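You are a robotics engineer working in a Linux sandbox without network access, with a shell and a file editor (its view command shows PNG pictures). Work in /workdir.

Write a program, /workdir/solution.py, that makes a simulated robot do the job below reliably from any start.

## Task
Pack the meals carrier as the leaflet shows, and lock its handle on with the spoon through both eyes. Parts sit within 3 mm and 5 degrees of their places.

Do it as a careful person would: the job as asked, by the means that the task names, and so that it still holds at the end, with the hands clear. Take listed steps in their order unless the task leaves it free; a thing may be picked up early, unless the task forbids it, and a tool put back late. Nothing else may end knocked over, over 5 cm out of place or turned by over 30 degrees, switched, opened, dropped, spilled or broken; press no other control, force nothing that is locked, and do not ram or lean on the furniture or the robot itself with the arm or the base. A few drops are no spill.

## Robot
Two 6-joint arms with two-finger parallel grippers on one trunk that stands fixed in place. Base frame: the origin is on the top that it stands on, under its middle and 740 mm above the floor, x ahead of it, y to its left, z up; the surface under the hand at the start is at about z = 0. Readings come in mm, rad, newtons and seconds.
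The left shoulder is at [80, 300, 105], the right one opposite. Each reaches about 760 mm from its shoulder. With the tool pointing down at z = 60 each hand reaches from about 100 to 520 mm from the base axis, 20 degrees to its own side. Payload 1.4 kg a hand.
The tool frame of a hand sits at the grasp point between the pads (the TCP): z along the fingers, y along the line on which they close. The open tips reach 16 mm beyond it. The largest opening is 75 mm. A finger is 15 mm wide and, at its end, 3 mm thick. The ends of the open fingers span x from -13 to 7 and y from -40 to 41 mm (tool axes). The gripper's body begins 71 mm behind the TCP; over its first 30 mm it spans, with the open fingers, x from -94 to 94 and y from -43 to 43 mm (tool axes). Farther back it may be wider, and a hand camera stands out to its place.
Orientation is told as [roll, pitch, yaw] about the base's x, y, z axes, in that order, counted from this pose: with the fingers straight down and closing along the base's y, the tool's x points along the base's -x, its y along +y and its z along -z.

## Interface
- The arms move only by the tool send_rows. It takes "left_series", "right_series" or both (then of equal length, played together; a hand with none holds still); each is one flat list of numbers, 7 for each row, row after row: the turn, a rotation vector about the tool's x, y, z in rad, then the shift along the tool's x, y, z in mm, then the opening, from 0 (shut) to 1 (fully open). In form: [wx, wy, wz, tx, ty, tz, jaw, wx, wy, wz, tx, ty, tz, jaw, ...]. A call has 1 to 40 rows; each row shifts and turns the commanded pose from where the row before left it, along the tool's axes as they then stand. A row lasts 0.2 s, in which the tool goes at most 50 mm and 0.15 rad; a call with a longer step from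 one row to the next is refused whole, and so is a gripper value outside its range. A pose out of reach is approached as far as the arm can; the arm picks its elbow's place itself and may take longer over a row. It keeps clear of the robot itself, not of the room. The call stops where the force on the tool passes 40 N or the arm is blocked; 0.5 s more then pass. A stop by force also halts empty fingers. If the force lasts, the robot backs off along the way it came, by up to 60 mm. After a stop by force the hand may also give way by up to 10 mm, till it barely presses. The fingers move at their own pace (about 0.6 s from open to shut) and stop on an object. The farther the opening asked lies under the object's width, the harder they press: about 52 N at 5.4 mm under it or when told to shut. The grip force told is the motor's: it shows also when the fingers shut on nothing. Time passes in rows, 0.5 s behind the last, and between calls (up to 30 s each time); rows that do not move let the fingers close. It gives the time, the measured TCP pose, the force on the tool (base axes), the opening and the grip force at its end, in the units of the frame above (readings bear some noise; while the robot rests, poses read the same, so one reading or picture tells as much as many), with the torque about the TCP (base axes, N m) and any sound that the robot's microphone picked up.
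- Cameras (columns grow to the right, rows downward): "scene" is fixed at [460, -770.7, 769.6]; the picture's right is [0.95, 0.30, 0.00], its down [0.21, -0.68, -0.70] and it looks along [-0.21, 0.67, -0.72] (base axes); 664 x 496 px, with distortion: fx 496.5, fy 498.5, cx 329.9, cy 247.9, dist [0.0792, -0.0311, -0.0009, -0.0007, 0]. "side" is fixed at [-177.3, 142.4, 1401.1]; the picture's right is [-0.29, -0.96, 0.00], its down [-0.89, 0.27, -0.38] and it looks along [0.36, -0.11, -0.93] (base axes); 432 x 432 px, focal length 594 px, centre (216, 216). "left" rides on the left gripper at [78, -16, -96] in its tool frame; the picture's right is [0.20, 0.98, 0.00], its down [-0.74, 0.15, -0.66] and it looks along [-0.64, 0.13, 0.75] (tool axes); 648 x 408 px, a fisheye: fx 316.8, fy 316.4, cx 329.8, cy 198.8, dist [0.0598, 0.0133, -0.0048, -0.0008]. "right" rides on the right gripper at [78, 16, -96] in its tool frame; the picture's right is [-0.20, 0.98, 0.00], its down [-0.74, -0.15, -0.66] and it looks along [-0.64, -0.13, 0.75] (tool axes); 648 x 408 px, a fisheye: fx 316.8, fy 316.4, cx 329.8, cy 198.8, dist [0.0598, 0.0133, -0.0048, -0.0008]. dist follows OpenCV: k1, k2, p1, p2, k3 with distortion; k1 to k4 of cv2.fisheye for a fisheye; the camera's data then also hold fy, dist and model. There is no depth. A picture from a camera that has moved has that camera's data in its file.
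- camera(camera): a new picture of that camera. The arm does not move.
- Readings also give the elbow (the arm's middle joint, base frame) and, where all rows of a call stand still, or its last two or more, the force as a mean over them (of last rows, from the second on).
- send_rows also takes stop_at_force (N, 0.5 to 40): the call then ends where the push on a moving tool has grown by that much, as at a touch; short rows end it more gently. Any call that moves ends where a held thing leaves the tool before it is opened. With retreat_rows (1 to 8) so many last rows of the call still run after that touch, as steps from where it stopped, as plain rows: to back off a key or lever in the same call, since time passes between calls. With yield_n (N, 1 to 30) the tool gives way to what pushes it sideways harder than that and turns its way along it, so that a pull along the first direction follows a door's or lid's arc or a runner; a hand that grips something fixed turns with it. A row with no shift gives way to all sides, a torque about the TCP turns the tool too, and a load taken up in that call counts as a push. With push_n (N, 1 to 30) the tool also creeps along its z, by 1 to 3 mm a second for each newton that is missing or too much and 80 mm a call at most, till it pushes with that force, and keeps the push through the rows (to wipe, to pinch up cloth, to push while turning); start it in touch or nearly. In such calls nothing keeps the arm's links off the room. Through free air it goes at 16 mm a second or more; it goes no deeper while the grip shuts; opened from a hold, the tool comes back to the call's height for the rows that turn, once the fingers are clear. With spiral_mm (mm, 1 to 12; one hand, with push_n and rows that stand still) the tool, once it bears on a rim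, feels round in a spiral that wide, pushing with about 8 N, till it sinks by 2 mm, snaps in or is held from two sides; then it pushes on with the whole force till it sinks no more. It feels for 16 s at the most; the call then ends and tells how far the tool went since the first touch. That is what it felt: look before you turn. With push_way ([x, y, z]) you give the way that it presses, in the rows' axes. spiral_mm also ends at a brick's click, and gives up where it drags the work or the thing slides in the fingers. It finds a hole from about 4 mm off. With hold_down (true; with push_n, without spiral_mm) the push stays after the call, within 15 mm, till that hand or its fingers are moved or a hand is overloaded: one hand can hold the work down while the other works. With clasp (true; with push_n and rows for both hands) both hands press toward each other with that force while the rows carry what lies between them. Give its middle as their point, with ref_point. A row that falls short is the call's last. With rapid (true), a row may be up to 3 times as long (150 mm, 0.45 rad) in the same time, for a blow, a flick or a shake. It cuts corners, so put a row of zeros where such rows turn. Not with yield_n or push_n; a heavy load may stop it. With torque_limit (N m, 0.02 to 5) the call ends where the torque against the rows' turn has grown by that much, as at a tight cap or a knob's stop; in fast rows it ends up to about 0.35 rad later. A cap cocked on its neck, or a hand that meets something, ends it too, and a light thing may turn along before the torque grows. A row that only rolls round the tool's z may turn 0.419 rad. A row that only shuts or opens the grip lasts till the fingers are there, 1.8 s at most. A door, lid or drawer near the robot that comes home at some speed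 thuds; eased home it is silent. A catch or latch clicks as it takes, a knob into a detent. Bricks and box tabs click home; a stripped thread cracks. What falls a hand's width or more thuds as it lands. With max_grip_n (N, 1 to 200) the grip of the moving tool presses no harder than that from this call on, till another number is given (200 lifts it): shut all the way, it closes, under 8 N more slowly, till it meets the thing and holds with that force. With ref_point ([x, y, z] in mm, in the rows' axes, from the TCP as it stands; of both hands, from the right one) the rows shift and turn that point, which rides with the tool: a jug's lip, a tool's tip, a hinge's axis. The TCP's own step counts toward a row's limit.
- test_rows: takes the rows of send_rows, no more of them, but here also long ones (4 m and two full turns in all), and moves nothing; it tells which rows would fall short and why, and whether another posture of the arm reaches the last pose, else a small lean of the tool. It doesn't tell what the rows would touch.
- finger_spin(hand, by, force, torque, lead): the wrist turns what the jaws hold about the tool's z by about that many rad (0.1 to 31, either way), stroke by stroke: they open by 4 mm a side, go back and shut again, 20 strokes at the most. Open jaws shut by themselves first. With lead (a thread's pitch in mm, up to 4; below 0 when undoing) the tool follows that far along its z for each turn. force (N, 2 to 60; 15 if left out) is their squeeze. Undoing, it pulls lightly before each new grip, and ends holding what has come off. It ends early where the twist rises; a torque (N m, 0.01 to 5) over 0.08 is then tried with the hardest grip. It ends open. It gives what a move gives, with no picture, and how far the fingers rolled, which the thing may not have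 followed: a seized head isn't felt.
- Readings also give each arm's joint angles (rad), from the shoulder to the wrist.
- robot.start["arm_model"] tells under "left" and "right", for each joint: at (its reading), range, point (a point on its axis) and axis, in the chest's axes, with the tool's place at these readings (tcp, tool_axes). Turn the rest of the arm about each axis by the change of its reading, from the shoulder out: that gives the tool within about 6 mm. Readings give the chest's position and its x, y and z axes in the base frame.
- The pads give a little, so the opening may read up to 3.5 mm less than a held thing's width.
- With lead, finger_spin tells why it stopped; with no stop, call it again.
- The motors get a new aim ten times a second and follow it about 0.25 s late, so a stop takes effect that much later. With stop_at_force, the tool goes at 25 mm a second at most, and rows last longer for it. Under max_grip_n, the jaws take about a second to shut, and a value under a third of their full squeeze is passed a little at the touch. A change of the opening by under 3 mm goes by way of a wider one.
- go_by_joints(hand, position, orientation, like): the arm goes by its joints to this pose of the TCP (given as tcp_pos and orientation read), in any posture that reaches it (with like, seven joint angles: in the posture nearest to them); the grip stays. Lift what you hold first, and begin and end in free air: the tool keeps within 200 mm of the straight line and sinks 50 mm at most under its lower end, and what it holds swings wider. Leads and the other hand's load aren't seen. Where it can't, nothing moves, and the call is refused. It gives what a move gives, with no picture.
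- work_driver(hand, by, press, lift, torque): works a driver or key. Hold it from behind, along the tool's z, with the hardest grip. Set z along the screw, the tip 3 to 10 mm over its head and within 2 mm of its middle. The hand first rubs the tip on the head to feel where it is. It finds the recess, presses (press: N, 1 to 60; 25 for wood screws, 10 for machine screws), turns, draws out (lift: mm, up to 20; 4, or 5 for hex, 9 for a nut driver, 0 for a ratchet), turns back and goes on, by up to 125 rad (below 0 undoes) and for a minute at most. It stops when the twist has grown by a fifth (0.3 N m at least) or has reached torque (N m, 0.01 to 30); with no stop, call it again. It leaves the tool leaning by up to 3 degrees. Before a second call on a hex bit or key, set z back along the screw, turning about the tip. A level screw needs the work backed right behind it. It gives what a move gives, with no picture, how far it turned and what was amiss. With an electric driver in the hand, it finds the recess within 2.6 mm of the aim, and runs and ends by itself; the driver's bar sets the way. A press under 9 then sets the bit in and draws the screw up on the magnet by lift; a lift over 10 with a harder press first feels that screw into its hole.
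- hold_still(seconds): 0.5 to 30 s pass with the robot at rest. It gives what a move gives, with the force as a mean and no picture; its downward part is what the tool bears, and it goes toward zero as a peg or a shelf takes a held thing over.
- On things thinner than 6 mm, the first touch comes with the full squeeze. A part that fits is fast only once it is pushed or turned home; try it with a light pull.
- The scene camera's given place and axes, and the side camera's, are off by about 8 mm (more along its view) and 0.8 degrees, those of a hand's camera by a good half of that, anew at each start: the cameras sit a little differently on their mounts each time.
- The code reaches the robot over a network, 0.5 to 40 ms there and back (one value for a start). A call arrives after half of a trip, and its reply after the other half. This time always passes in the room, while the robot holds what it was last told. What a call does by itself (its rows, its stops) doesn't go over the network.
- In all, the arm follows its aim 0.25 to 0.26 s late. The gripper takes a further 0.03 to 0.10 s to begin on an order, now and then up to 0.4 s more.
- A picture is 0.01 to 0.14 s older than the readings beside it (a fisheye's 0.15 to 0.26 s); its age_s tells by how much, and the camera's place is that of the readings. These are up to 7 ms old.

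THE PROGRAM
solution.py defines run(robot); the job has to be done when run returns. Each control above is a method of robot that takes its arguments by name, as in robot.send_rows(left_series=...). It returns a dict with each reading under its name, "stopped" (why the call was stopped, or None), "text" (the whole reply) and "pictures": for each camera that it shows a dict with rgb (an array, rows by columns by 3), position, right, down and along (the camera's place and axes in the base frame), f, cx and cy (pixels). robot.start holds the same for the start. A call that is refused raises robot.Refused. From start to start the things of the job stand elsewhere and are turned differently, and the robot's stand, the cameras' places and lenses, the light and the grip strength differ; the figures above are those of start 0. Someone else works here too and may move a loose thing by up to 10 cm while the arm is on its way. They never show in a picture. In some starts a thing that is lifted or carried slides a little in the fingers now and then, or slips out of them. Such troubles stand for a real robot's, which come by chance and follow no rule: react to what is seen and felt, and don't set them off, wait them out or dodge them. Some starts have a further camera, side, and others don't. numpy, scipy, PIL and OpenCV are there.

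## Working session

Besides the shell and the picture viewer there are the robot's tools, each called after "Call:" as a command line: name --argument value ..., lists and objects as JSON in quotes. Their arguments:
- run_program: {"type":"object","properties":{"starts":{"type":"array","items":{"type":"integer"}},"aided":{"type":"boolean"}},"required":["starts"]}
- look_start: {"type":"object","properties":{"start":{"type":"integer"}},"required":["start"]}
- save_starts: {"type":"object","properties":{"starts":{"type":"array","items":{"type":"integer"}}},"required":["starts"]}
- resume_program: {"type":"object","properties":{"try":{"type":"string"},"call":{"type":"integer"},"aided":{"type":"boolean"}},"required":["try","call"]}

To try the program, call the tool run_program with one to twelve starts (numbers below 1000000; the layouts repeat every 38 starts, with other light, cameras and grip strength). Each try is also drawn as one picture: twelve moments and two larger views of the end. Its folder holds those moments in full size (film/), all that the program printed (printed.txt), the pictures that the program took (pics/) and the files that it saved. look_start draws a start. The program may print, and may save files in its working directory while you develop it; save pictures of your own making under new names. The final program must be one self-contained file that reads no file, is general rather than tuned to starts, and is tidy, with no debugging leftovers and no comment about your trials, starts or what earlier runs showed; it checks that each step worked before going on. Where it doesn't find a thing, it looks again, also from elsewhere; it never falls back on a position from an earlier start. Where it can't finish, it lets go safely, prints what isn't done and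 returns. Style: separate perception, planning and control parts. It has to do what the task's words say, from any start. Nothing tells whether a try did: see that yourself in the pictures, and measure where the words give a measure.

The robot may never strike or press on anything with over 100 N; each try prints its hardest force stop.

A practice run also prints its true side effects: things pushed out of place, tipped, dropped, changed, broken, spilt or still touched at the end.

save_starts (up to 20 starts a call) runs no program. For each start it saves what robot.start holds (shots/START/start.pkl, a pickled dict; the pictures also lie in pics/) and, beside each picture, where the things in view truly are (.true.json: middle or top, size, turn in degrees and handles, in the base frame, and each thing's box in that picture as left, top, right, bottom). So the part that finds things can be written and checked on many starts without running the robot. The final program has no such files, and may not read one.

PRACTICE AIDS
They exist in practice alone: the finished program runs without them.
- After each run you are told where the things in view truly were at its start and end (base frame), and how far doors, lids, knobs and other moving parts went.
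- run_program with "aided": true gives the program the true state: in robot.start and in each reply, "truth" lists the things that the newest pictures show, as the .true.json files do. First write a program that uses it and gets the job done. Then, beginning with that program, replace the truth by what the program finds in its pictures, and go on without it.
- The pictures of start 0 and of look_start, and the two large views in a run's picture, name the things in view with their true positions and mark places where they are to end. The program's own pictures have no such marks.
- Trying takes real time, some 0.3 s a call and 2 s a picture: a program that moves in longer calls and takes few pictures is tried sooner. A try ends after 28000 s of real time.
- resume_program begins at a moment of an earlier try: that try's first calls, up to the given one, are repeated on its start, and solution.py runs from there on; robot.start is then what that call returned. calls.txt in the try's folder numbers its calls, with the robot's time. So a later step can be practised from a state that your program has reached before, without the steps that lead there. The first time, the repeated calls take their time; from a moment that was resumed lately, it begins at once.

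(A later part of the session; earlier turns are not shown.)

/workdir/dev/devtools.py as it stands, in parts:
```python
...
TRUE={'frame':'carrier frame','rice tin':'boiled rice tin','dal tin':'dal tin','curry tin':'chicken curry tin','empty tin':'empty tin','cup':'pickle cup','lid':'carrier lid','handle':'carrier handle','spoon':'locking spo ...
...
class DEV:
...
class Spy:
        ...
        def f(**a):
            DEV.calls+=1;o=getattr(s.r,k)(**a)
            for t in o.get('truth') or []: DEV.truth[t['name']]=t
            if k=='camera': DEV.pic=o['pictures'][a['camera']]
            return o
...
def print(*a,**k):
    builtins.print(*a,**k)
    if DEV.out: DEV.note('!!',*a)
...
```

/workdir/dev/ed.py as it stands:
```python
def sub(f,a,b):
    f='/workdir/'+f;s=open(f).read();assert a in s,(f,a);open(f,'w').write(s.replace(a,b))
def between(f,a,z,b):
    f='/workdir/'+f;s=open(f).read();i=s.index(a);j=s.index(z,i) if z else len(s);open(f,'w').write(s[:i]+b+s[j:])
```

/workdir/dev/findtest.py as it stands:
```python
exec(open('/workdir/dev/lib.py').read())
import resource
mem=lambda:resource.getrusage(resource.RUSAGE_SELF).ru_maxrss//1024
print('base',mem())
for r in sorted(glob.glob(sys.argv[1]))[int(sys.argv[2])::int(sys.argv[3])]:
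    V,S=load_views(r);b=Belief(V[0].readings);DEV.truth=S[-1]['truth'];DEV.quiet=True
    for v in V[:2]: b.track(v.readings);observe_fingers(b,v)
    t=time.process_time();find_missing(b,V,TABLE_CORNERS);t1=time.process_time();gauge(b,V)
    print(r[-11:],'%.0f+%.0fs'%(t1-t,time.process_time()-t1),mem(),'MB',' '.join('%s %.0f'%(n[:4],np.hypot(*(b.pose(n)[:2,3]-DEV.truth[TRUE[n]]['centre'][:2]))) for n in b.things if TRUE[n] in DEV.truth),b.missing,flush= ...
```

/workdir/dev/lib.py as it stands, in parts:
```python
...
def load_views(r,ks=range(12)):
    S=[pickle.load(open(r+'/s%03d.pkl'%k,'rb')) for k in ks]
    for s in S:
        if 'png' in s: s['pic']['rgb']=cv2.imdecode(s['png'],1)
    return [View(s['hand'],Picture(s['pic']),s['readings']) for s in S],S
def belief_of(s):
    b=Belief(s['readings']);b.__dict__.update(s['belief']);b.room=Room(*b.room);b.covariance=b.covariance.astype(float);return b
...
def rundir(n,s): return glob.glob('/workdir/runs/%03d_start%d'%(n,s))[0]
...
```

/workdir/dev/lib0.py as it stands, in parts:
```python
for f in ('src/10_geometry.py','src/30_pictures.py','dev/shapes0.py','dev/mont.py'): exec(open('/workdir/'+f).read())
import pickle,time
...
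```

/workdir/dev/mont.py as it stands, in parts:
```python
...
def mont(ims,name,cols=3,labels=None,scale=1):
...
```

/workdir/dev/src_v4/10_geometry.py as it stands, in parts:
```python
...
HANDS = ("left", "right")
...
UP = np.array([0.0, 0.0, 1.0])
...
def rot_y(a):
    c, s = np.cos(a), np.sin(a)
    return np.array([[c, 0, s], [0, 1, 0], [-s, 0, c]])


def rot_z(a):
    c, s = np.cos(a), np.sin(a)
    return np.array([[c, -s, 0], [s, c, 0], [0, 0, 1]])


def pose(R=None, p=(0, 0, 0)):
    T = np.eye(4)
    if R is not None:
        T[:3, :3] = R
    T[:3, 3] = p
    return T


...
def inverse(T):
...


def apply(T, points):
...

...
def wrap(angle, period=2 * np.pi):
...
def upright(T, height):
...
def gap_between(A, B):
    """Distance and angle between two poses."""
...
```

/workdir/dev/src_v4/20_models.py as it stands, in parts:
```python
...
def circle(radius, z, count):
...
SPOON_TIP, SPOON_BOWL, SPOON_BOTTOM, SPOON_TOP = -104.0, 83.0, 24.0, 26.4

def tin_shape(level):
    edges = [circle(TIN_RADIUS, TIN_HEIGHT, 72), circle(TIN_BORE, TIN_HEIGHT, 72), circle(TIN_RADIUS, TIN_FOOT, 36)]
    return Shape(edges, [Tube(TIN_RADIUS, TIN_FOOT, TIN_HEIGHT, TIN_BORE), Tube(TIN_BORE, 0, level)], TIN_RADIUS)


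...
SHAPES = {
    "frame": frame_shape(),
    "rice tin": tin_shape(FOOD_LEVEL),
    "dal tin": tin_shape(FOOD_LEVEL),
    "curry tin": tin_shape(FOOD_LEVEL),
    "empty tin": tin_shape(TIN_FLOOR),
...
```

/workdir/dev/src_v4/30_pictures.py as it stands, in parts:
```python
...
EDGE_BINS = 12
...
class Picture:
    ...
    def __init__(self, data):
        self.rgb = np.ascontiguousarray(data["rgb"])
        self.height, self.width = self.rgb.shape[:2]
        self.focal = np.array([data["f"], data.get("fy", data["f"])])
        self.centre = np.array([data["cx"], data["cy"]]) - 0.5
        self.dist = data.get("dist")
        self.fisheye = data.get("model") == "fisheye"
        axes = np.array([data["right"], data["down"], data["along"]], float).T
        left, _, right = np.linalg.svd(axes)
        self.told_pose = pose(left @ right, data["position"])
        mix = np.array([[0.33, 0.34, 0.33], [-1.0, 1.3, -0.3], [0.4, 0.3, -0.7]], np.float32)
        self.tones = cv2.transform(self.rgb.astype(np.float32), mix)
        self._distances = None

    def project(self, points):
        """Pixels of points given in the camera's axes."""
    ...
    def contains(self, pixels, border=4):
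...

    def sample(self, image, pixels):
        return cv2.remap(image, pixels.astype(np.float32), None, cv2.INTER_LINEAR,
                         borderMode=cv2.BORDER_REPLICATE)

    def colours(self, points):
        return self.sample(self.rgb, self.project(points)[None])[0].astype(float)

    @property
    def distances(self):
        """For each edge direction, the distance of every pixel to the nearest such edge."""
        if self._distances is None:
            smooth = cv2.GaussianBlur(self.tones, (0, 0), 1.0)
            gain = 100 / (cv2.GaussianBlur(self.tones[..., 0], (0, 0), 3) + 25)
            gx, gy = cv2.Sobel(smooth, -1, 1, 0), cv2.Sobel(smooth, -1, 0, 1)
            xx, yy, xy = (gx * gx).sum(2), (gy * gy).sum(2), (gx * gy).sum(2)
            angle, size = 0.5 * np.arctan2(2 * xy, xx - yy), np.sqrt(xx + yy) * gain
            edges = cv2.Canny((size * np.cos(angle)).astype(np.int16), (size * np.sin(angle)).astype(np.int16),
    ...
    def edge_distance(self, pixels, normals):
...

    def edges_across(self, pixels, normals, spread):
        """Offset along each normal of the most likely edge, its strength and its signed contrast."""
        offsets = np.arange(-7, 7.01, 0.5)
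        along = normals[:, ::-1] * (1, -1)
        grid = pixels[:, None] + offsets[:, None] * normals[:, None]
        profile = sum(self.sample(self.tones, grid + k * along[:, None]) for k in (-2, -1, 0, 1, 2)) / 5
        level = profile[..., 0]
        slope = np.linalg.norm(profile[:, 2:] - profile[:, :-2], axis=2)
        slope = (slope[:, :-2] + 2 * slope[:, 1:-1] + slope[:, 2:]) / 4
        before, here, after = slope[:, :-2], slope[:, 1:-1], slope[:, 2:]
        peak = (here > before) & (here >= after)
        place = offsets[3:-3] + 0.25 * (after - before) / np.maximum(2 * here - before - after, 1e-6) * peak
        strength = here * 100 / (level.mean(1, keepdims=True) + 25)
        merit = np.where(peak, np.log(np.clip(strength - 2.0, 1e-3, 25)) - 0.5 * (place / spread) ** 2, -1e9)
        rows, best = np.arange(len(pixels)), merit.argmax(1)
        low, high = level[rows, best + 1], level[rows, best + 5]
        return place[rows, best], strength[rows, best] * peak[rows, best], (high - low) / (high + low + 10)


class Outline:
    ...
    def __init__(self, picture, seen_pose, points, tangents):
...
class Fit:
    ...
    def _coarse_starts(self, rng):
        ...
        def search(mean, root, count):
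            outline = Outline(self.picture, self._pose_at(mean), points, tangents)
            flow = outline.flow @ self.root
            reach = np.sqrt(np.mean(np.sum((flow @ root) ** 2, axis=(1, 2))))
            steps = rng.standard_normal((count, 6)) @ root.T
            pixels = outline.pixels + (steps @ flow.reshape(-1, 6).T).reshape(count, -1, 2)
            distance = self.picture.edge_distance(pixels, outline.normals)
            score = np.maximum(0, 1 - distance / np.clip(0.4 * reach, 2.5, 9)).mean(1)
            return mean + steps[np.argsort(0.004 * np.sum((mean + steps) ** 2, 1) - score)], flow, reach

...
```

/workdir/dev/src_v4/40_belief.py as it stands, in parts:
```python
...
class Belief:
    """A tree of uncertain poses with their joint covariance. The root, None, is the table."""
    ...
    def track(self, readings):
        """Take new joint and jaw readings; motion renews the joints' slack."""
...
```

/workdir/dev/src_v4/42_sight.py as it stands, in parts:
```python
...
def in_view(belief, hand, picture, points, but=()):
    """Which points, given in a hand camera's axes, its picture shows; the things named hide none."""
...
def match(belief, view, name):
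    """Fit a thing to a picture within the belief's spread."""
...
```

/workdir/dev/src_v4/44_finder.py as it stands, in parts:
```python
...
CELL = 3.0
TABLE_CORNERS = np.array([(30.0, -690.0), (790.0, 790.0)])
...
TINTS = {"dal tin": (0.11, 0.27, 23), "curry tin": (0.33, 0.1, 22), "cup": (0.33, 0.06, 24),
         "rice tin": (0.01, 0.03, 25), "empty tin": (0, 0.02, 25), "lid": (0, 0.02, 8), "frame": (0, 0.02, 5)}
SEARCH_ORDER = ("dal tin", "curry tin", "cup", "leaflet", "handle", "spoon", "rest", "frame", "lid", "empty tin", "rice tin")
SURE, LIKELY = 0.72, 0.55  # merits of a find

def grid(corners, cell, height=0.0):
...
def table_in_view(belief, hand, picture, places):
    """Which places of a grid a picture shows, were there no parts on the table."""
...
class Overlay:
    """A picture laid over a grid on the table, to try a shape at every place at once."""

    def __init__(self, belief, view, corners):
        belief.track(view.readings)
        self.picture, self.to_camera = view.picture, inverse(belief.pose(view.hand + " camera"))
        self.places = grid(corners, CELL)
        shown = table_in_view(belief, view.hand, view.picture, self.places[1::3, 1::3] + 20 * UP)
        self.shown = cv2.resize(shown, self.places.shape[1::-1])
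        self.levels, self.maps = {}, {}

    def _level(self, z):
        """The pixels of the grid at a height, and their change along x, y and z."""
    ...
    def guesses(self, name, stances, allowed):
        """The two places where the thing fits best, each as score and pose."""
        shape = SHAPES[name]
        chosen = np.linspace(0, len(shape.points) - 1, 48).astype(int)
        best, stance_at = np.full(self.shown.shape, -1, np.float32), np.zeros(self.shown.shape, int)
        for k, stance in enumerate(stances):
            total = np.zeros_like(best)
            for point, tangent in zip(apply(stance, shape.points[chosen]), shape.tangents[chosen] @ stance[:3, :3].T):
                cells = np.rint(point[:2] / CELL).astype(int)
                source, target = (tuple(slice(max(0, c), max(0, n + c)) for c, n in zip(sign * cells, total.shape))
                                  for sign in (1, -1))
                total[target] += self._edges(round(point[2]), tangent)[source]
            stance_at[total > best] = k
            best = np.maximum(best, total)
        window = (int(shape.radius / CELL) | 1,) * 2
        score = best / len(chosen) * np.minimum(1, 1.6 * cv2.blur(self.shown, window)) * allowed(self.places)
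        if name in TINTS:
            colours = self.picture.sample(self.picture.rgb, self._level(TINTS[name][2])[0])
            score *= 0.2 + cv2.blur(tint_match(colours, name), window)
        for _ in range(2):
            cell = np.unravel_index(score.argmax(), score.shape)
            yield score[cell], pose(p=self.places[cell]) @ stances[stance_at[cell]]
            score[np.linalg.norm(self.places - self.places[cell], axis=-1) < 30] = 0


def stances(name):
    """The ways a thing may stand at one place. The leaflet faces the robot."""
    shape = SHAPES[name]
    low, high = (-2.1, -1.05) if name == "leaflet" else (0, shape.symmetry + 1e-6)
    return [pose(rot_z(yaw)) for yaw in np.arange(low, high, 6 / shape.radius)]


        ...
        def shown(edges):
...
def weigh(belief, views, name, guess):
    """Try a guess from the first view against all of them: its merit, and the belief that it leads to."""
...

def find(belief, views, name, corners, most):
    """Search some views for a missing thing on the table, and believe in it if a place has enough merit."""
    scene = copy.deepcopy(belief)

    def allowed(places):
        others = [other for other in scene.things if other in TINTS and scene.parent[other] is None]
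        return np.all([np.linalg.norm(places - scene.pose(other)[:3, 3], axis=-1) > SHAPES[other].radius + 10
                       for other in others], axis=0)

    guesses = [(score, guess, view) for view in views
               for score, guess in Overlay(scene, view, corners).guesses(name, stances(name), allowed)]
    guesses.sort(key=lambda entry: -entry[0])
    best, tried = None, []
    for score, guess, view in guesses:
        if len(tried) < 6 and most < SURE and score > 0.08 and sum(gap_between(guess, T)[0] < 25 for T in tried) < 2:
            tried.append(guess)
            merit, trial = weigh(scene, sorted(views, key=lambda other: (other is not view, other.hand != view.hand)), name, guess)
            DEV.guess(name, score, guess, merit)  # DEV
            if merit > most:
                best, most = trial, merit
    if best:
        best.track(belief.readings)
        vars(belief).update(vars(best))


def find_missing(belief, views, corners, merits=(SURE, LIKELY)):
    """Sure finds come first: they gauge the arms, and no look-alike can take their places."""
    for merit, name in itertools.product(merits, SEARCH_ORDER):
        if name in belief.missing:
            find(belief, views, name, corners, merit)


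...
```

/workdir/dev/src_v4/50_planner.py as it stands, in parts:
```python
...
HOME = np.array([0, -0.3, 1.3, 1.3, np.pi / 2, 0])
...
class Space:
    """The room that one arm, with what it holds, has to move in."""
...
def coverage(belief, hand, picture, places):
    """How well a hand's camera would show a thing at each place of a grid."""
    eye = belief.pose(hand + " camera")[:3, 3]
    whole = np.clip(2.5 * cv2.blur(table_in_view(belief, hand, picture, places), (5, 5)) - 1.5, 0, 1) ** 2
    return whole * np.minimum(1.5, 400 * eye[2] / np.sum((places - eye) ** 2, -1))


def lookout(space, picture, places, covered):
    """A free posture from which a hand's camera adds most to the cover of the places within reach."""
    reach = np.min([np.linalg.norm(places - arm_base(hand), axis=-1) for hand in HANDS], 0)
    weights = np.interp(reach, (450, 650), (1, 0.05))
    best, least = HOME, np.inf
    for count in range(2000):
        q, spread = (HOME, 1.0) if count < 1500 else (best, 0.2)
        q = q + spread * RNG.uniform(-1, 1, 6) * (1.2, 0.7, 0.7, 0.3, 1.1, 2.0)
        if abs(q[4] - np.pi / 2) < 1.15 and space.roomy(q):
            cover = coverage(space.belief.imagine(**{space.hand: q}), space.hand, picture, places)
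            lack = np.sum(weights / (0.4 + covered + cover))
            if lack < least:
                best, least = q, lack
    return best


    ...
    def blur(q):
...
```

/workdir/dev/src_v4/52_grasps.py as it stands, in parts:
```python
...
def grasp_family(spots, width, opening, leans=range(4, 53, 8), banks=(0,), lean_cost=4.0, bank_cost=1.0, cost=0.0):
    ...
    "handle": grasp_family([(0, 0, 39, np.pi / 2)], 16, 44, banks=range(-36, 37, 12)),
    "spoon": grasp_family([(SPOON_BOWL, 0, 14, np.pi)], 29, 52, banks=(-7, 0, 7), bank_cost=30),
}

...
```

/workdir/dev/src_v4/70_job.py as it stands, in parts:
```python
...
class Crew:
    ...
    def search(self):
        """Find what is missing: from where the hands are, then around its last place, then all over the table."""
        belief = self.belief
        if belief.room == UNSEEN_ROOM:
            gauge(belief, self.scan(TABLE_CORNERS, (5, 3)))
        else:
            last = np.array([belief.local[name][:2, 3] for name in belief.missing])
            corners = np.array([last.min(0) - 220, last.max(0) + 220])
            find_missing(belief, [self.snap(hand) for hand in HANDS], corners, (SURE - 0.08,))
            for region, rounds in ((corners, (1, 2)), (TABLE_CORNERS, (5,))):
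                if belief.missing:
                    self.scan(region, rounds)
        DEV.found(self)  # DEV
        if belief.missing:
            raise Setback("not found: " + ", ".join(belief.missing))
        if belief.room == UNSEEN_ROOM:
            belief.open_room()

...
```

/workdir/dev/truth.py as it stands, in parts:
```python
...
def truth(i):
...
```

```bash
cd /workdir && export OMP_NUM_THREADS=1 OPENBLAS_NUM_THREADS=1 && cat > /tmp/e.py <<'E'
exec(open('/workdir/dev/ed.py').read())
between('src/30_pictures.py','    @property\n    def distances','    def edges_across','''    @functools.cached_property
    def distances(self):
        """For each edge direction, the distance of every pixel to the nearest such edge, in tenths of a pixel."""
        smooth = cv2.GaussianBlur(self.tones, (0, 0), 1.0)
        gain = 100 / (cv2.GaussianBlur(self.tones[..., 0], (0, 0), 3) + 25)
        gx, gy = cv2.Sobel(smooth, -1, 1, 0), cv2.Sobel(smooth, -1, 0, 1)
        xx, yy, xy = (gx * gx).sum(2), (gy * gy).sum(2), (gx * gy).sum(2)
        angle, size = 0.5 * np.arctan2(2 * xy, xx - yy), np.sqrt(xx + yy) * gain
        edges = cv2.Canny((size * np.cos(angle)).astype(np.int16), (size * np.sin(angle)).astype(np.int16),
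                          18, 34, L2gradient=True) > 0
        distances = np.full((EDGE_BINS, self.height, self.width), 255, np.uint8)
        for k in range(EDGE_BINS):
            blank = ~edges | (np.abs(wrap(angle - k * np.pi / EDGE_BINS, np.pi)) > 0.33)
            distance = cv2.distanceTransform(blank.astype(np.uint8), cv2.DIST_L2, 3)
            distances[k, 1:-1, 1:-1] = np.minimum(10 * distance[1:-1, 1:-1] + 0.5, 255)
        return distances

    def index_of(self, pixels):
        """Places in a flat edge map; what lies outside the picture gets its blank border."""
        u = np.clip(pixels[..., 0] + 0.5, 0, self.width - 1).astype(int)
        return u + self.width * np.clip(pixels[..., 1] + 0.5, 0, self.height - 1).astype(int)

    def edge_nearness(self, index, normals, reach):
        """1 on an edge with such a normal, falling to 0 at so many pixels from it."""
        bins = np.rint(np.arctan2(normals[..., 1], normals[..., 0]) * (EDGE_BINS / np.pi)).astype(int)
        distance = self.distances.take(index + bins * self.height * self.width, mode="wrap")
        return np.maximum(0, 1 - distance * np.float32(0.1 / reach))

''')
sub('src/30_pictures.py','        self._distances = None\n','')
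sub('src/30_pictures.py','''            distance = self.picture.edge_distance(pixels, outline.normals)
            score = np.maximum(0, 1 - distance / np.clip(0.4 * reach, 2.5, 9)).mean(1)
''','''            index = self.picture.index_of(pixels)
            score = self.picture.edge_nearness(index, outline.normals, np.clip(0.4 * reach, 2.5, 9)).mean(1)
''')
between('src/44_finder.py','        self.levels, self.maps','        window = ','''
    def _pixels(self, height):
        """The grid's pixels at a height. They vary smoothly, so only every third one is projected."""
        sparse = self.picture.project(apply(self.to_camera, self.places[1::3, 1::3] + height * UP))
        return cv2.resize(sparse.astype(np.float32), self.places.shape[1::-1])

    def _edge_maps(self, height, tangents):
        """For each direction, where such an edge at this height stands out from its surroundings, in percent."""
        pixels = self._pixels(height)
        index = self.picture.index_of(pixels)
        normals = np.stack([*np.gradient(pixels, axis=(0, 1)), self._pixels(height + CELL) - pixels]) @ QUARTER_TURN
        for tangent in tangents:
            near = self.picture.edge_nearness(index, np.tensordot(tangent.astype(np.float32), normals, 1), 4.5)
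            yield np.rint(100 * (near - cv2.blur(near, (15, 15)))).astype(np.int16)

    def guesses(self, name, stances, allowed):
        """The two places where the thing fits best, each as score and pose."""
        shape = SHAPES[name]
        chosen = np.linspace(0, len(shape.points) - 1, 48).astype(int)
        points = np.vstack([apply(stance, shape.points[chosen]) for stance in stances])
        tangents = np.vstack([shape.tangents[chosen] @ stance[:3, :3].T for stance in stances])
        headings = np.rint(np.arctan2(tangents[:, 1], tangents[:, 0]) / np.pi * EDGE_BINS) * (np.abs(tangents[:, 2]) < 0.99)
        kinds = np.c_[tangents[:, 2].round(1), headings % np.where(tangents[:, 2], 2 * EDGE_BINS, EDGE_BINS)]
        totals = np.zeros((len(stances), *self.shown.shape), np.int16)
        for height in np.unique(points[:, 2].round()):
            level = np.flatnonzero(points[:, 2].round() == height)
            _, firsts, kind_of = np.unique(kinds[level], axis=0, return_index=True, return_inverse=True)
            maps = list(self._edge_maps(height, tangents[level[firsts]]))
            for k, kind in zip(level, kind_of.ravel()):
                cells = np.rint(points[k, :2] / CELL).astype(int)
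                source, target = (tuple(slice(max(0, c), max(0, n + c)) for c, n in zip(sign * cells, self.shown.shape))
                                  for sign in (1, -1))
                totals[k // len(chosen)][target] += maps[kind][source]
''')
sub('src/44_finder.py','''        score = best / len(chosen) * np.minimum(1, 1.6 * cv2.blur(self.shown, window)) * allowed(self.places)
''','''        score = totals.max(0) / (100 * len(chosen)) * np.minimum(1, 1.6 * cv2.blur(self.shown, window)) * allowed
''')
sub('src/44_finder.py','self._level(TINTS[name][2])[0]','self._pixels(TINTS[name][2])')
sub('src/44_finder.py','stances[stance_at[cell]]','stances[totals[(slice(None), *cell)].argmax()]')
sub('src/44_finder.py','''    def __init__(self, belief, view, corners):''','''    def __init__(self, belief, view, places):''')
sub('src/44_finder.py','''        self.places = grid(corners, CELL)
''','''        self.places = places
''')
between('src/44_finder.py','    scene = copy.deepcopy(belief)\n\n    def allowed','    guesses.sort','''    scene, places = copy.deepcopy(belief), grid(np.rint(corners / (3 * CELL)) * 3 * CELL, CELL)
    allowed = np.all([np.linalg.norm(places - scene.pose(other)[:3, 3], axis=-1) > SHAPES[other].radius + 10
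                      for other in scene.things if other in TINTS and scene.parent[other] is None], axis=0)
    guesses = [(score, guess, view) for view in views
               for score, guess in Overlay(scene, view, places).guesses(name, stances(name), allowed)]
''')
sub('src/44_finder.py','SURE, LIKELY =','QUARTER_TURN = np.float32([[0, -1], [1, 0]])\nSURE, LIKELY =')
E
python /tmp/e.py; python -m cProfile -s tottime dev/findtest.py 'runs/019_start40' 0 1 | head -24 & sed 's/DEV.quiet=True/DEV.fit=lambda *a:0/' dev/findtest.py > /tmp/ft.py; python /tmp/ft.py 'runs/019_start49' 0 1; wait
```

```text
base 80
  guess dal tin s0.45 (360,-60) m0.89 t0.63 f-2.18/70
  guess curry tin s0.51 (276,342) m0.81 t0.80 f0.73/56
  guess cup s0.55 (303,150) m0.80 t0.54 f-0.70/61
  guess leaflet s0.50 (651,33) m0.94
  guess handle s0.51 (450,135) m0.89
  guess spoon s0.33 (537,69) m0.64
  guess spoon s0.32 (750,-330) m0.55
  guess spoon s0.31 (552,21) m0.63
  guess spoon s0.31 (540,30) m0.63
  guess spoon s0.31 (753,-525) m0.53
  guess spoon s0.31 (558,-69) m0.59
  guess rest s0.33 (447,138) m0.00
  guess rest s0.28 (492,-276) m0.72
  guess rest s0.26 (168,-147) m0.00
  guess rest s0.26 (207,-27) m0.28
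  guess rest s0.25 (495,-258) m0.72
  guess rest s0.25 (489,-249) m0.72
  guess frame s0.61 (183,-15) m0.80 t0.82 f0.79/76
  guess lid s0.61 (426,387) m0.81 t0.89
  guess empty tin s0.57 (330,-327) m0.79 t0.79 f1.76/70
  guess rice tin s0.56 (159,156) m0.67 t0.96 f-1.61/83
  guess rice tin s0.53 (156,156) m0.67 t0.96 f-1.61/83
  guess rice tin s0.19 (72,-228) m0.00
  guess rice tin s0.16 (45,213) m0.67 t0.96 f-1.64/83
  guess rice tin s0.14 (48,-210) m0.00
  guess rice tin s0.13 (186,-690) m0.00
019_start49 52+4s 234 MB fram 2 rice 3 dal  1 curr 3 empt 1 cup 2 lid 3 hand 1 spoo 373 rest 1 leaf 2 []
base 82
019_start40 62+5s 236 MB fram 2 rice 2 dal  2 curr 1 empt 1 cup 2 lid 2 hand 1 spoo 2 rest 1 leaf 1 []
         12037763 function calls (11975052 primitive calls) in 67.202 seconds

   Ordered by: internal time

   ncalls  tottime  percall  cumtime  percall filename:lineno(function)
      792   10.810    0.014   39.571    0.050 44_finder.py:58(guesses)
   268014    8.027    0.000    8.027    0.000 {method 'reduce' of 'numpy.ufunc' objects}
    11617    6.033    0.001   10.065    0.001 30_pictures.py:77(edge_nearness)
    41594    3.106    0.000    5.185    0.000 30_pictures.py:25(project)
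    11639    2.187    0.000    2.187    0.000 {method 'take' of 'numpy.ndarray' objects}
   134684    2.182    0.000    6.280    0.000 _linalg.py:2623(norm)
    10008    2.135    0.000    2.135    0.000 {blur}
    32174    1.953    0.000    4.821    0.000 20_models.py:18(hides)
    11112    1.841    0.000   22.145    0.002 44_finder.py:49(_edge_maps)
     9576    1.836    0.000    1.971    0.000 numeric.py:1002(tensordot)
     5490    1.547    0.000    2.780    0.001 20_models.py:238(balls_hide)
   898560    1.521    0.000    3.248    0.000 44_finder.py:73(<genexpr>)
   429156    1.419    0.000    1.419    0.000 {method 'astype' of 'numpy.ndarray' objects}
     7015    1.359    0.000    4.371    0.001 30_pictures.py:83(edges_across)
    35543    1.312    0.000    1.312    0.000 {remap}
    79820    1.074    0.000    1.119    0.000 10_geometry.py:66(apply)
    17832    1.065    0.000    3.407    0.000 20_models.py:46(hides)
```

```bash
cd /workdir && export OMP_NUM_THREADS=1 OPENBLAS_NUM_THREADS=1 && cat dev/mont.py dev/truth.py; cat > /tmp/t.py <<'E'
exec(open('/workdir/dev/lib.py').read())
r=rundir(19,49);V,S=load_views(r);T=S[-1]['truth'];print(T['locking spoon'],T['spoon rest'])
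ims=[]
for k,v in enumerate(V):
    b=belief_of(S[k]);p=apply(inverse(b.pose(v.hand+' camera')),T['locking spoon']['centre']);c=v.picture.project(p)
    if v.picture.contains(c): print(k,c,np.linalg.norm(p));ims.append(cv2.resize(cv2.getRectSubPix(v.picture.rgb,(200,160),tuple(np.rint(c))),None,fx=2.5,fy=2.5,interpolation=cv2.INTER_CUBIC))
while len(ims)%3: ims.append(ims[0]*0)
cv2.imwrite('dev/a.png',np.vstack([np.hstack(ims[i:i+3]) for i in range(0,len(ims),3)])[...,::-1])
E
python /tmp/t.py
```

```text
import numpy as np,cv2
def mont(ims,name,cols=3,labels=None,scale=1):
    H=max(i.shape[0] for i in ims);W=max(i.shape[1] for i in ims);out=[]
    for k,im in enumerate(ims):
        o=np.zeros((H,W,3),np.uint8);o[:im.shape[0],:im.shape[1]]=im if im.ndim==3 else im[...,None]
        if scale!=1:o=cv2.resize(o,None,fx=scale,fy=scale,interpolation=cv2.INTER_CUBIC if scale>1 else cv2.INTER_AREA)
        if labels is not None: cv2.putText(o,str(labels[k]),(4,16),0,.5,(255,255,0),1,cv2.LINE_AA)
        out.append(o)
    while len(out)%cols: out.append(out[0]*0)
    cv2.imwrite('/workdir/dev/'+name,np.vstack([np.hstack(out[k:k+cols]) for k in range(0,len(out),cols)])[...,::-1])
def plot(x,y,title='',line=False,size=(300,280),c=None):
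    W,H=size;im=np.full((H,W,3),255,np.uint8);x=np.asarray(x,float);y=np.asarray(y,float)
    x0,x1,y0,y1=x.min(),x.max()+1e-9,y.min(),y.max()+1e-9
    X=lambda v:int(30+(v-x0)/(x1-x0)*(W-40));Y=lambda v:int(H-20-(v-y0)/(y1-y0)*(H-40))
    for a,b,hor in((x0,x1,0),(y0,y1,1)):
        s=10**np.floor(np.log10((b-a)/3));s*=[1,2,5][int((b-a)/s>8)+int((b-a)/s>16)]
        for v in np.arange(np.ceil(a/s),b/s)*s:
            col=(120,)*3 if abs(v)<1e-9 else (220,)*3
            if hor: cv2.line(im,(30,Y(v)),(W,Y(v)),col);cv2.putText(im,'%g'%round(v,4),(0,Y(v)+4),0,.35,(0,0,0))
            else: cv2.line(im,(X(v),15),(X(v),H-20),col);cv2.putText(im,'%g'%round(v,4),(X(v)-8,H-5),0,.35,(0,0,0))
    for k in range(len(x)):
        cv2.circle(im,(X(x[k]),Y(y[k])),2,(0,0,200) if c is None else [(0,0,200),(220,0,0),(0,150,0),(200,120,0)][int(c[k])%4],-1)
        if line and k: cv2.line(im,(X(x[k-1]),Y(y[k-1])),(X(x[k]),Y(y[k])),(0,0,200))
    cv2.putText(im,title,(35,12),0,.42,(200,0,0));return im
import json,glob
def truth(i):
    T={}
    for f in glob.glob(f'/workdir/shots/{i}/pics/*.true.json'):
        for t in json.load(open(f))['things']: T[t['name']]=t
    return T
{'name': 'locking spoon', 'centre': [492.0, -263.0, 24.0], 'size': [208.0, 29.0, 7.0], 'yaw': -85.0, 'tilt': 0, 'foot_top_z': [20.0, 27.0]} {'name': 'spoon rest', 'centre': [492.0, -261.0, 12.0], 'size': [120.0, 40.0, 24.0], 'yaw': -85.0, 'tilt': 0, 'foot_top_z': [0.0, 24.0]}
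2 [439.92  68.97] 744.9505961876495
4 [339.64 173.19] 731.1997406190327
6 [355.47 121.18] 711.3104663940389
8 [314.1 218.4] 666.2127834059935
10 [325.67 141.5 ] 645.4623720669097
```

```bash
cd /workdir && export OMP_NUM_THREADS=1 OPENBLAS_NUM_THREADS=1 && cat > /tmp/t.py <<'E'
exec(open('/workdir/dev/lib.py').read())
r=rundir(19,49);V,S=load_views(r)
mont([v.picture.rgb for v in V],'a.png',4,range(12),.6)
P=[(n,truth(i)[k]['centre']) for i in range(38) for n,k in TRUE.items() if k in truth(i) and n!='leaflet']
X=np.array([p for n,p in P]);print(X.min(0),X.max(0))
sp=np.array([p for n,p in P if n=='spoon']);print(sp[:,:2].T)
E
python /tmp/t.py
```

```text
[  85. -558.   12.] [623. 638. 111.]
[[ 459.  453.  434.  455.  436.  381.  443.  423.  404.  418.  348.  492.  409.  459.  450.  444.  443.  438.  486.  440.  367.  455.  441.  415.  384.  452.  484.
   450.  442.  452.  431.  455.  405.  461.  380.  446.  375.  430.]
 [-272. -152. -180. -272. -107. -324. -221. -408. -346. -119. -355. -263. -387. -302. -272.  -65.  -13.  -30. -214. -122. -181. -176. -211. -247. -323. -199. -183.
  -145. -253. -349. -358.   85. -168. -282. -251. -280. -333. -204.]]
```

View /workdir/dev/a.png

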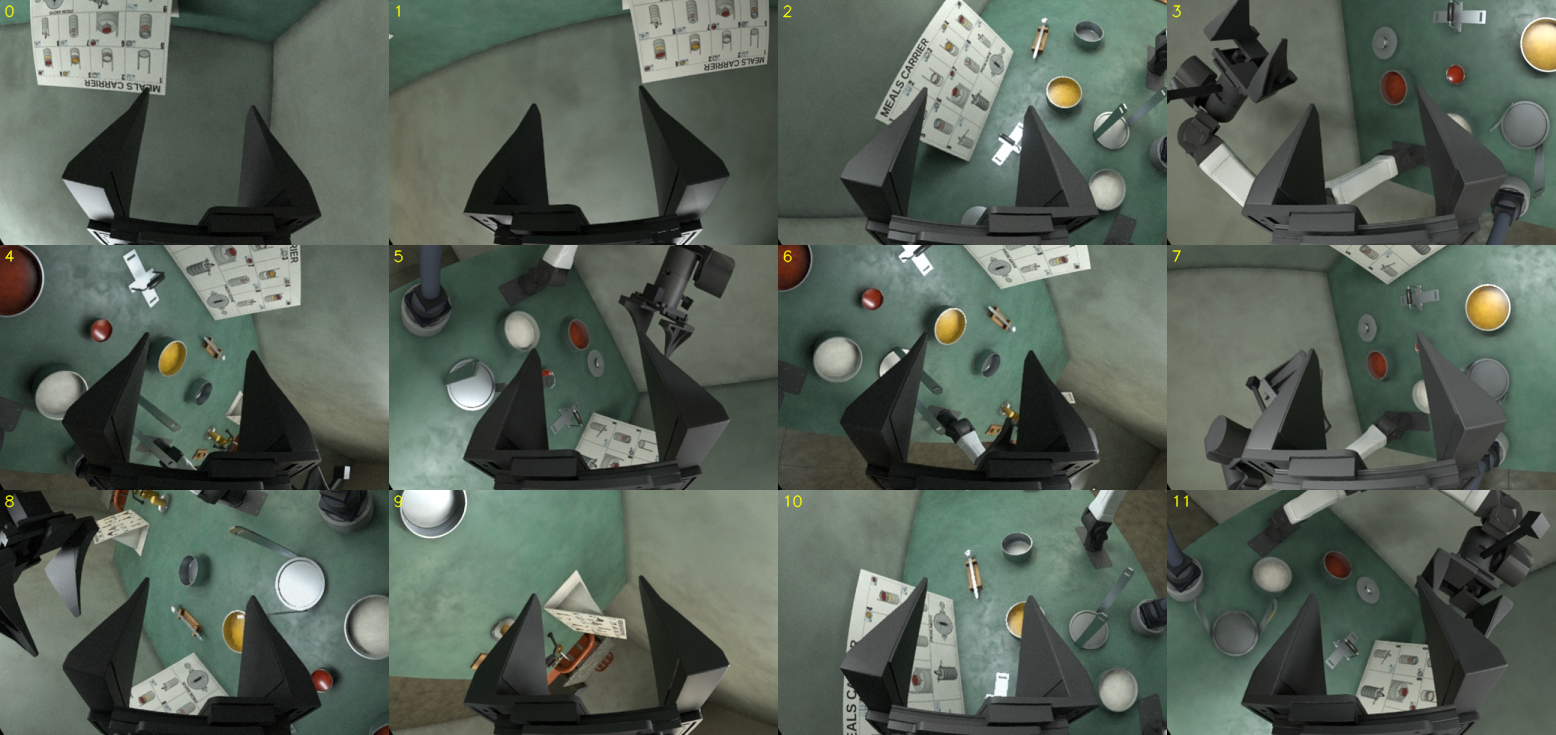

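```bash
cd /workdir && export OMP_NUM_THREADS=1 OPENBLAS_NUM_THREADS=1 && cat > /tmp/t.py <<'E'
exec(open('/workdir/dev/lib.py').read())
r=rundir(19,49);V,S=load_views(r,[1]);lens=V[0].picture
TT=[truth(i) for i in range(38)]
P=[(n,T[k]['centre']) for T in TT for n,k in TRUE.items() if k in T and n!='leaflet']
X=np.array([(*p[:2],25) for n,p in P]);sp=np.array([n=='spoon' for n,p in P])
ring=circle(45,0,8)[:,:3]
def cov(f):
    def coverage(belief, hand, picture, places):
        eye = belief.pose(hand + " camera")[:3, 3]
        whole = np.clip(2.5 * cv2.blur(table_in_view(belief, hand, picture, places), (5, 5)) - 1.5, 0, 1) ** 2
        return whole * f(eye[2],np.linalg.norm(places - eye,axis=-1))
    return coverage
F={'old':lambda z,d:np.minimum(1.5,400*z/d**2),'sq':lambda z,d:np.minimum(1.5,(550*z/d**2)**2),'d4':lambda z,d:np.minimum(2,z/d*(500/d)**4),'d6':lambda z,d:np.minimum(2,z/d*(520/d)**6)}
for key in sys.argv[1:]:
  coverage=cov(F[key])
  for seed in range(2):
    RNG=np.random.default_rng(seed);b=Belief({h:(HOME,75.) for h in HANDS});places=grid(TABLE_CORNERS,22,25);covered=0;D=[];t=time.time();Z=[]
    for h in HANDS*5:
        q=lookout(Space(b,h),lens,places,covered);b.track({h:(q,75.)});covered=covered+coverage(b,h,lens,places)
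        C=b.pose(h+' camera');pts=apply(inverse(C),(X[:,None]+ring).reshape(-1,3));vis=in_view(b,h,lens,pts).reshape(-1,8).mean(1)>.8
        D.append(np.where(vis,np.linalg.norm(X-C[:3,3],axis=1),2000));Z.append(int(C[2,3]))
    D=np.sort(D,0);print(key,seed,'nearest',np.percentile(D[0],[50,90,98,100]).round(),'second',np.percentile(D[1],[50,90,98]).round(),'spoon',np.percentile(D[0][sp],[50,90,100]).round(),Z,int(time.time()-t),flush=True)
E
python /tmp/t.py old sq & python /tmp/t.py d4 d6; wait
```

```text
d4 0 nearest [ 420.  465.  538. 2000.] second [ 485. 2000. 2000.] spoon [435. 475. 501.] [395, 360, 452, 402, 344, 414, 381, 411, 339, 355] 23
old 0 nearest [537. 659. 726. 801.] second [589. 713. 839.] spoon [577. 650. 690.] [428, 483, 493, 477, 448, 434, 526, 519, 497, 577] 23
old 1 nearest [504. 680. 751. 834.] second [611. 738. 822.] spoon [523. 598. 670.] [523, 450, 461, 468, 462, 406, 559, 558, 475, 434] 23
d4 1 nearest [409. 483. 607. 708.] second [ 483.  979. 2000.] spoon [415. 472. 518.] [455, 370, 351, 335, 412, 404, 414, 402, 345, 424] 25
d6 0 nearest [ 422.  471.  549. 2000.] second [ 487. 2000. 2000.] spoon [415. 436. 463.] [430, 362, 480, 469, 343, 445, 379, 420, 339, 409] 26
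sq 0 nearest [451. 513. 656. 679.] second [ 518.  693. 2000.] spoon [456. 501. 530.] [498, 465, 392, 457, 417, 397, 459, 464, 462, 512] 30
d6 1 nearest [ 428.  487.  547. 2000.] second [ 478. 2000. 2000.] spoon [439. 471. 515.] [431, 345, 383, 443, 347, 408, 379, 428, 337, 418] 26
sq 1 nearest [480. 555. 660. 693.] second [ 539.  667. 2000.] spoon [463. 534. 662.] [507, 496, 545, 401, 346, 489, 449, 495, 504, 441] 26
```

```bash
cd /workdir && export OMP_NUM_THREADS=1 OPENBLAS_NUM_THREADS=1 && cat > /tmp/e.py <<'E'
exec(open('/workdir/dev/ed.py').read())
sub('src/50_planner.py','''    return whole * np.minimum(1.5, 400 * eye[2] / np.sum((places - eye) ** 2, -1))
''','''    distance = np.linalg.norm(places - eye, axis=-1)
    return whole * np.minimum(2, eye[2] / distance * (510 / distance) ** 3)
''')
sub('src/50_planner.py','range(2000):\n        q, spread = (HOME, 1.0) if count < 1500','range(1100):\n        q, spread = (HOME, 1.0) if count < 800')
sub('src/44_finder.py','"handle", "spoon", "rest", "frame"','"handle", "rest", "spoon", "frame"')
sub('src/44_finder.py','''    """The ways a thing may stand at one place. The leaflet faces the robot."""''','''    """The ways a thing may stand at one place of the table. The leaflet faces the robot."""''')
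sub('src/44_finder.py','''    return [pose(rot_z(yaw)) for yaw''','''    return [pose(rot_z(yaw)) @ (SPOON_LYING if name == "spoon" else pose()) for yaw''')
sub('src/20_models.py','''

def tin_shape''','''SPOON_LYING = pose(rot_y(-0.021), (0, 0, -21.8))  # on the bare table; its own axes are those of its rest


def tin_shape''')
between('src/44_finder.py','def find(belief','    best, tried','''def table_guesses(belief, views, name, corners):
    """Likely places of a thing, each as score, pose and view: the spoon's rest first, then the best of the whole region."""
    if name == "spoon" and "rest" in belief.things:
        for view, turn in itertools.product(views, (0, np.pi)):
            belief.track(view.readings)
            if match(belief, view, "rest")[0].support > SURE:
                yield 1.0, belief.pose("rest") @ pose(rot_z(turn)), view
    places = grid(np.rint(corners / (3 * CELL)) * 3 * CELL, CELL)
    allowed = np.all([np.linalg.norm(places - belief.pose(other)[:3, 3], axis=-1) > SHAPES[other].radius + 10
                      for other in belief.things if other in TINTS and belief.parent[other] is None], axis=0)
    if "leaflet" in belief.things:
        allowed &= SHAPES["leaflet"].distance(apply(inverse(belief.pose("leaflet")), places)) > 30
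    guesses = [(score, guess, view) for view in views
               for score, guess in Overlay(belief, view, places).guesses(name, stances(name), allowed)]
    yield from sorted(guesses, key=lambda entry: -entry[0])


def find(belief, views, name, corners, most):
    """Search some views for a missing thing, and believe in it if a place has enough merit."""
    scene = copy.deepcopy(belief)
''')
between('src/44_finder.py','    for score, guess, view in guesses:','    if best:','''    for score, guess, view in table_guesses(scene, views, name, corners):
        if score > 0.08 and sum(np.less(gap_between(guess, T), (25, 1)).all() for T in tried) < 2:
            tried.append(guess)
            merit, trial = weigh(scene, sorted(views, key=lambda other: (other is not view, other.hand != view.hand)), name, guess)
            DEV.guess(name, score, guess, merit)  # DEV
            if merit > most:
                best, most = trial, merit
            if most > SURE + 0.05 or len(tried) == 6:
                break
''')
E
python /tmp/e.py; grep -n "most < SURE" dev/src_v4/44*; sed 's/DEV.quiet=True/DEV.fit=lambda *a:0/' dev/findtest.py > /tmp/ft.py; (python /tmp/ft.py 'runs/019_start4[9670]' 0 2 | grep "spoon\|rest\|MB") & python /tmp/ft.py 'runs/019_start4[9670]' 1 2 | grep "spoon\|rest\|MB" > /tmp/o; wait; cat /tmp/o
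```

```text
160:        if len(tried) < 6 and most < SURE and score > 0.08 and sum(gap_between(guess, T)[0] < 25 for T in tried) < 2:
  guess rest s0.32 (432,-177) m0.63
  guess rest s0.30 (432,-180) m0.64
  guess rest s0.27 (165,144) m0.00
  guess rest s0.26 (726,285) m0.33
  guess rest s0.26 (279,162) m0.00
  guess rest s0.26 (438,144) m0.00
  guess spoon s0.39 (357,27) m0.17
  guess spoon s0.38 (348,63) m0.18
  guess spoon s0.38 (342,228) m0.25
  guess spoon s0.35 (189,315) m0.15
  guess spoon s0.34 (717,690) m0.49
  guess spoon s0.33 (612,693) m0.47
  guess rest s0.34 (432,-177) m0.63
  guess rest s0.30 (432,-177) m0.64
  guess rest s0.27 (435,150) m0.00
  guess rest s0.27 (282,159) m0.00
  guess rest s0.26 (300,126) m0.00
  guess rest s0.26 (447,84) m0.00
  guess spoon s1.00 (434,-176) m0.65
  guess spoon s1.00 (434,-176) m0.87
019_start40 59+4s 234 MB fram 2 rice 2 dal  2 curr 1 empt 1 cup 2 lid 2 hand 1 spoo 2 rest 1 leaf 1 []
  guess rest s0.35 (417,-120) m0.74
  guess rest s0.31 (414,-120) m0.73
  guess rest s0.29 (153,255) m0.00
  guess rest s0.26 (345,336) m0.37
  guess rest s0.24 (162,-141) m0.00
  guess rest s0.23 (381,342) m0.00
  guess spoon s1.00 (419,-119) m0.67
  guess spoon s1.00 (419,-119) m0.86
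019_start47 31+3s 254 MB fram 1 rice 2 dal  1 curr 4 empt 2 cup 1 lid 3 hand 2 spoo 2 rest 1 leaf 1 []
  guess rest s0.29 (579,45) m0.00
  guess rest s0.28 (426,57) m0.00
  guess rest s0.27 (402,-351) m0.70
  guess rest s0.26 (294,45) m0.00
  guess rest s0.26 (696,69) m0.00
  guess rest s0.25 (426,60) m0.00
  guess spoon s0.40 (108,498) m0.49
  guess spoon s0.37 (141,498) m0.47
  guess spoon s0.37 (318,-105) m0.22
  guess spoon s0.37 (198,-195) m0.32
  guess spoon s0.32 (558,495) m0.47
  guess spoon s0.31 (177,486) m0.48
  guess rest s0.30 (405,-342) m0.70
  guess rest s0.29 (426,57) m0.00
  guess rest s0.27 (576,45) m0.00
  guess rest s0.26 (294,45) m0.00
  guess rest s0.25 (699,69) m0.29
  guess rest s0.25 (405,-345) m0.70
  guess spoon s1.00 (407,-344) m0.69
  guess spoon s1.00 (407,-344) m0.83
019_start46 47+3s 234 MB fram 1 rice 2 dal  1 curr 1 empt 1 cup 1 lid 1 hand 1 spoo 2 rest 2 leaf 0 []
  guess rest s0.31 (447,138) m0.00
  guess rest s0.29 (207,-27) m0.28
  guess rest s0.26 (495,-258) m0.70
  guess rest s0.25 (498,-270) m0.70
  guess rest s0.25 (168,-147) m0.17
  guess rest s0.24 (369,-369) m0.00
  guess spoon s0.31 (615,591) m0.51
  guess spoon s0.31 (132,-129) m0.22
  guess spoon s0.30 (573,594) m0.51
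  guess spoon s0.30 (561,594) m0.52
  guess spoon s0.30 (96,252) m0.00
  guess spoon s0.30 (138,-51) m0.00
  guess rest s0.33 (447,141) m0.00
  guess rest s0.28 (498,-273) m0.71
  guess rest s0.26 (495,-255) m0.71
  guess rest s0.26 (168,-150) m0.11
  guess rest s0.23 (723,372) m0.00
  guess rest s0.23 (447,135) m0.00
  guess spoon s1.00 (492,-258) m0.68
  guess spoon s1.00 (492,-258) m0.82
019_start49 34+2s 263 MB fram 2 rice 4 dal  1 curr 4 empt 1 cup 2 lid 5 hand 2 spoo 1 rest 2 leaf 3 []
```

```bash
cd /workdir && export OMP_NUM_THREADS=1 OPENBLAS_NUM_THREADS=1 && cat > /tmp/e.py <<'E'
exec(open('/workdir/dev/ed.py').read())
sub('src/44_finder.py','def stances(name):','def stances(belief, name):')
sub('src/44_finder.py','stances(name), allowed','stances(belief, name), allowed')
sub('src/44_finder.py','''    return [pose(rot_z(yaw)) @ (SPOON_LYING if name == "spoon" else pose()) for yaw''','''    lying = SPOON_LYING if name == "spoon" and "rest" in belief.things else pose()
    return [pose(rot_z(yaw)) @ lying for yaw''')
between('src/44_finder.py','    """Likely places of a thing','    places = grid','''    """Likely places of a thing, each as score, pose and view. The spoon and its rest are first sought at each other."""
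    partner = {"spoon": "rest", "rest": "spoon"}.get(name)
    if partner in belief.things and belief.parent[partner] is None:
        for view, turn in itertools.product(views, (0, np.pi)):
            belief.track(view.readings)
            if match(belief, view, partner)[0].support > SURE:
                yield 1.0, upright(belief.pose(partner), 0) @ pose(rot_z(turn)), view
''')
sub('src/44_finder.py','''            find(belief, views, name, corners, merit)''','''            find(belief, views, name, corners, SURE if name == "spoon" else merit)  # any straight line is much like a spoon''')
sub('src/44_finder.py','''            if most > SURE + 0.05 or len(tried) == 6:''','''            if most > SURE + 0.04 * (name == "spoon") or len(tried) == 6:''')
sub('src/52_grasps.py','''    "spoon": grasp_family([(SPOON_BOWL, 0, 14, np.pi)], 29, 52, banks=(-7, 0, 7), bank_cost=30),
''','''    "spoon": (grasp_family([(SPOON_BOWL, 0, 14, np.pi)], 29, 52, banks=(-7, 0, 7), bank_cost=30)
              + grasp_family([(SPOON_BOWL, 0, 21.5, np.pi)], 29, 52, cost=0.8)),
''')
sub('src/70_job.py','(TABLE_CORNERS, (5, 3))','(TABLE_CORNERS, (6, 3))')
E
python /tmp/e.py; (python /tmp/ft.py 'runs/019_start4[9670]' 0 2 | grep "spoon\|MB") & python /tmp/ft.py 'runs/019_start4[9670]' 1 2 | grep "spoon\|MB" > /tmp/o; wait; cat /tmp/o; for s in 39 41 43 45 46 47 48; do echo == $s; grep '!!' runs/019_start$s/trace.txt | cut -c1-100 | head -5; done
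```

```text
  guess spoon s0.46 (339,99) m0.27
  guess spoon s0.41 (354,39) m0.20
  guess spoon s0.37 (339,201) m0.29
  guess spoon s0.36 (432,-183) m0.87
019_start40 51+4s 234 MB fram 2 rice 2 dal  2 curr 1 empt 1 cup 2 lid 2 hand 1 spoo 2 rest 1 leaf 1 []
  guess spoon s1.00 (419,-119) m0.67
  guess spoon s1.00 (419,-119) m0.86
019_start47 36+3s 251 MB fram 1 rice 2 dal  1 curr 4 empt 2 cup 1 lid 4 hand 2 spoo 2 rest 1 leaf 1 []
  guess spoon s0.43 (306,-93) m0.19
  guess spoon s0.38 (195,-183) m0.29
  guess spoon s0.38 (93,480) m0.00
  guess spoon s0.38 (183,480) m0.50
  guess spoon s0.33 (186,462) m0.00
  guess spoon s0.33 (135,474) m0.46
  guess spoon s1.00 (407,-344) m0.69
  guess spoon s1.00 (407,-344) m0.83
019_start46 42+4s 234 MB fram 1 rice 2 dal  1 curr 1 empt 2 cup 1 lid 1 hand 1 spoo 2 rest 2 leaf 0 []
  guess spoon s0.32 (750,-336) m0.54
  guess spoon s0.32 (750,-303) m0.50
  guess spoon s0.31 (600,573) m0.49
  guess spoon s0.30 (198,558) m0.47
  guess spoon s0.30 (492,-270) m0.82
019_start49 34+3s 262 MB fram 2 rice 3 dal  1 curr 3 empt 2 cup 2 lid 3 hand 1 spoo 2 rest 2 leaf 2 []
== 39
 823 !! Setback: the handle does not show where it should be
 823 !! Setback: the handle does not show where it should be
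 823 !! Setback: the handle does not show where it should be
 823 !! Setback: the handle does not show where it should be
 823 !! Setback: the handle does not show where it should be
== 41
 669 !! Setback: the cup does not show where it should be
1008 !! The carrier is packed and locked.
1008 !! END t=1008 real 3055 cpu 287 pics 147 calls 649
== 43
 243 !! Setback: the rice tin does not show where it should be
 540 !! Setback: the dal tin does not sit right
 662 !! Setback: the dal tin does not sit right
1304 !! Setback: the spoon does not sit right
1326 !! The carrier is packed and locked.
== 45
 306 !! Setback: something is in the way of the right hand
 620 !! Setback: no free path for the right arm
 626 !! Setback: no free path for the right arm
 632 !! Setback: no free path for the right arm
 919 !! Setback: the handle does not show where it should be
== 46
 535 !! Setback: the curry tin does not sit right
 835 !! Setback: the cup does not show where it should be
1140 !! Setback: the right hand does not come into line
1204 !! Setback: something is in the way of the right hand
1266 !! Setback: something is in the way of the right hand
== 47
 118 !! Setback: something is in the way of the right hand
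 774 !! Setback: the cup does not show where it should be
1057 !! Setback: the spoon has not gone home
1176 !! The carrier is packed and locked.
1176 !! END t=1176 real 3467 cpu 307 pics 174 calls 786
== 48
 301 !! Setback: something is in the way of the right hand
 482 !! Setback: the dal tin does not sit right
 817 !! Setback: no hand can bring the cup to its place
 817 !! Setback: no hand can bring the cup to its place
 817 !! Setback: no hand can bring the cup to its place
```

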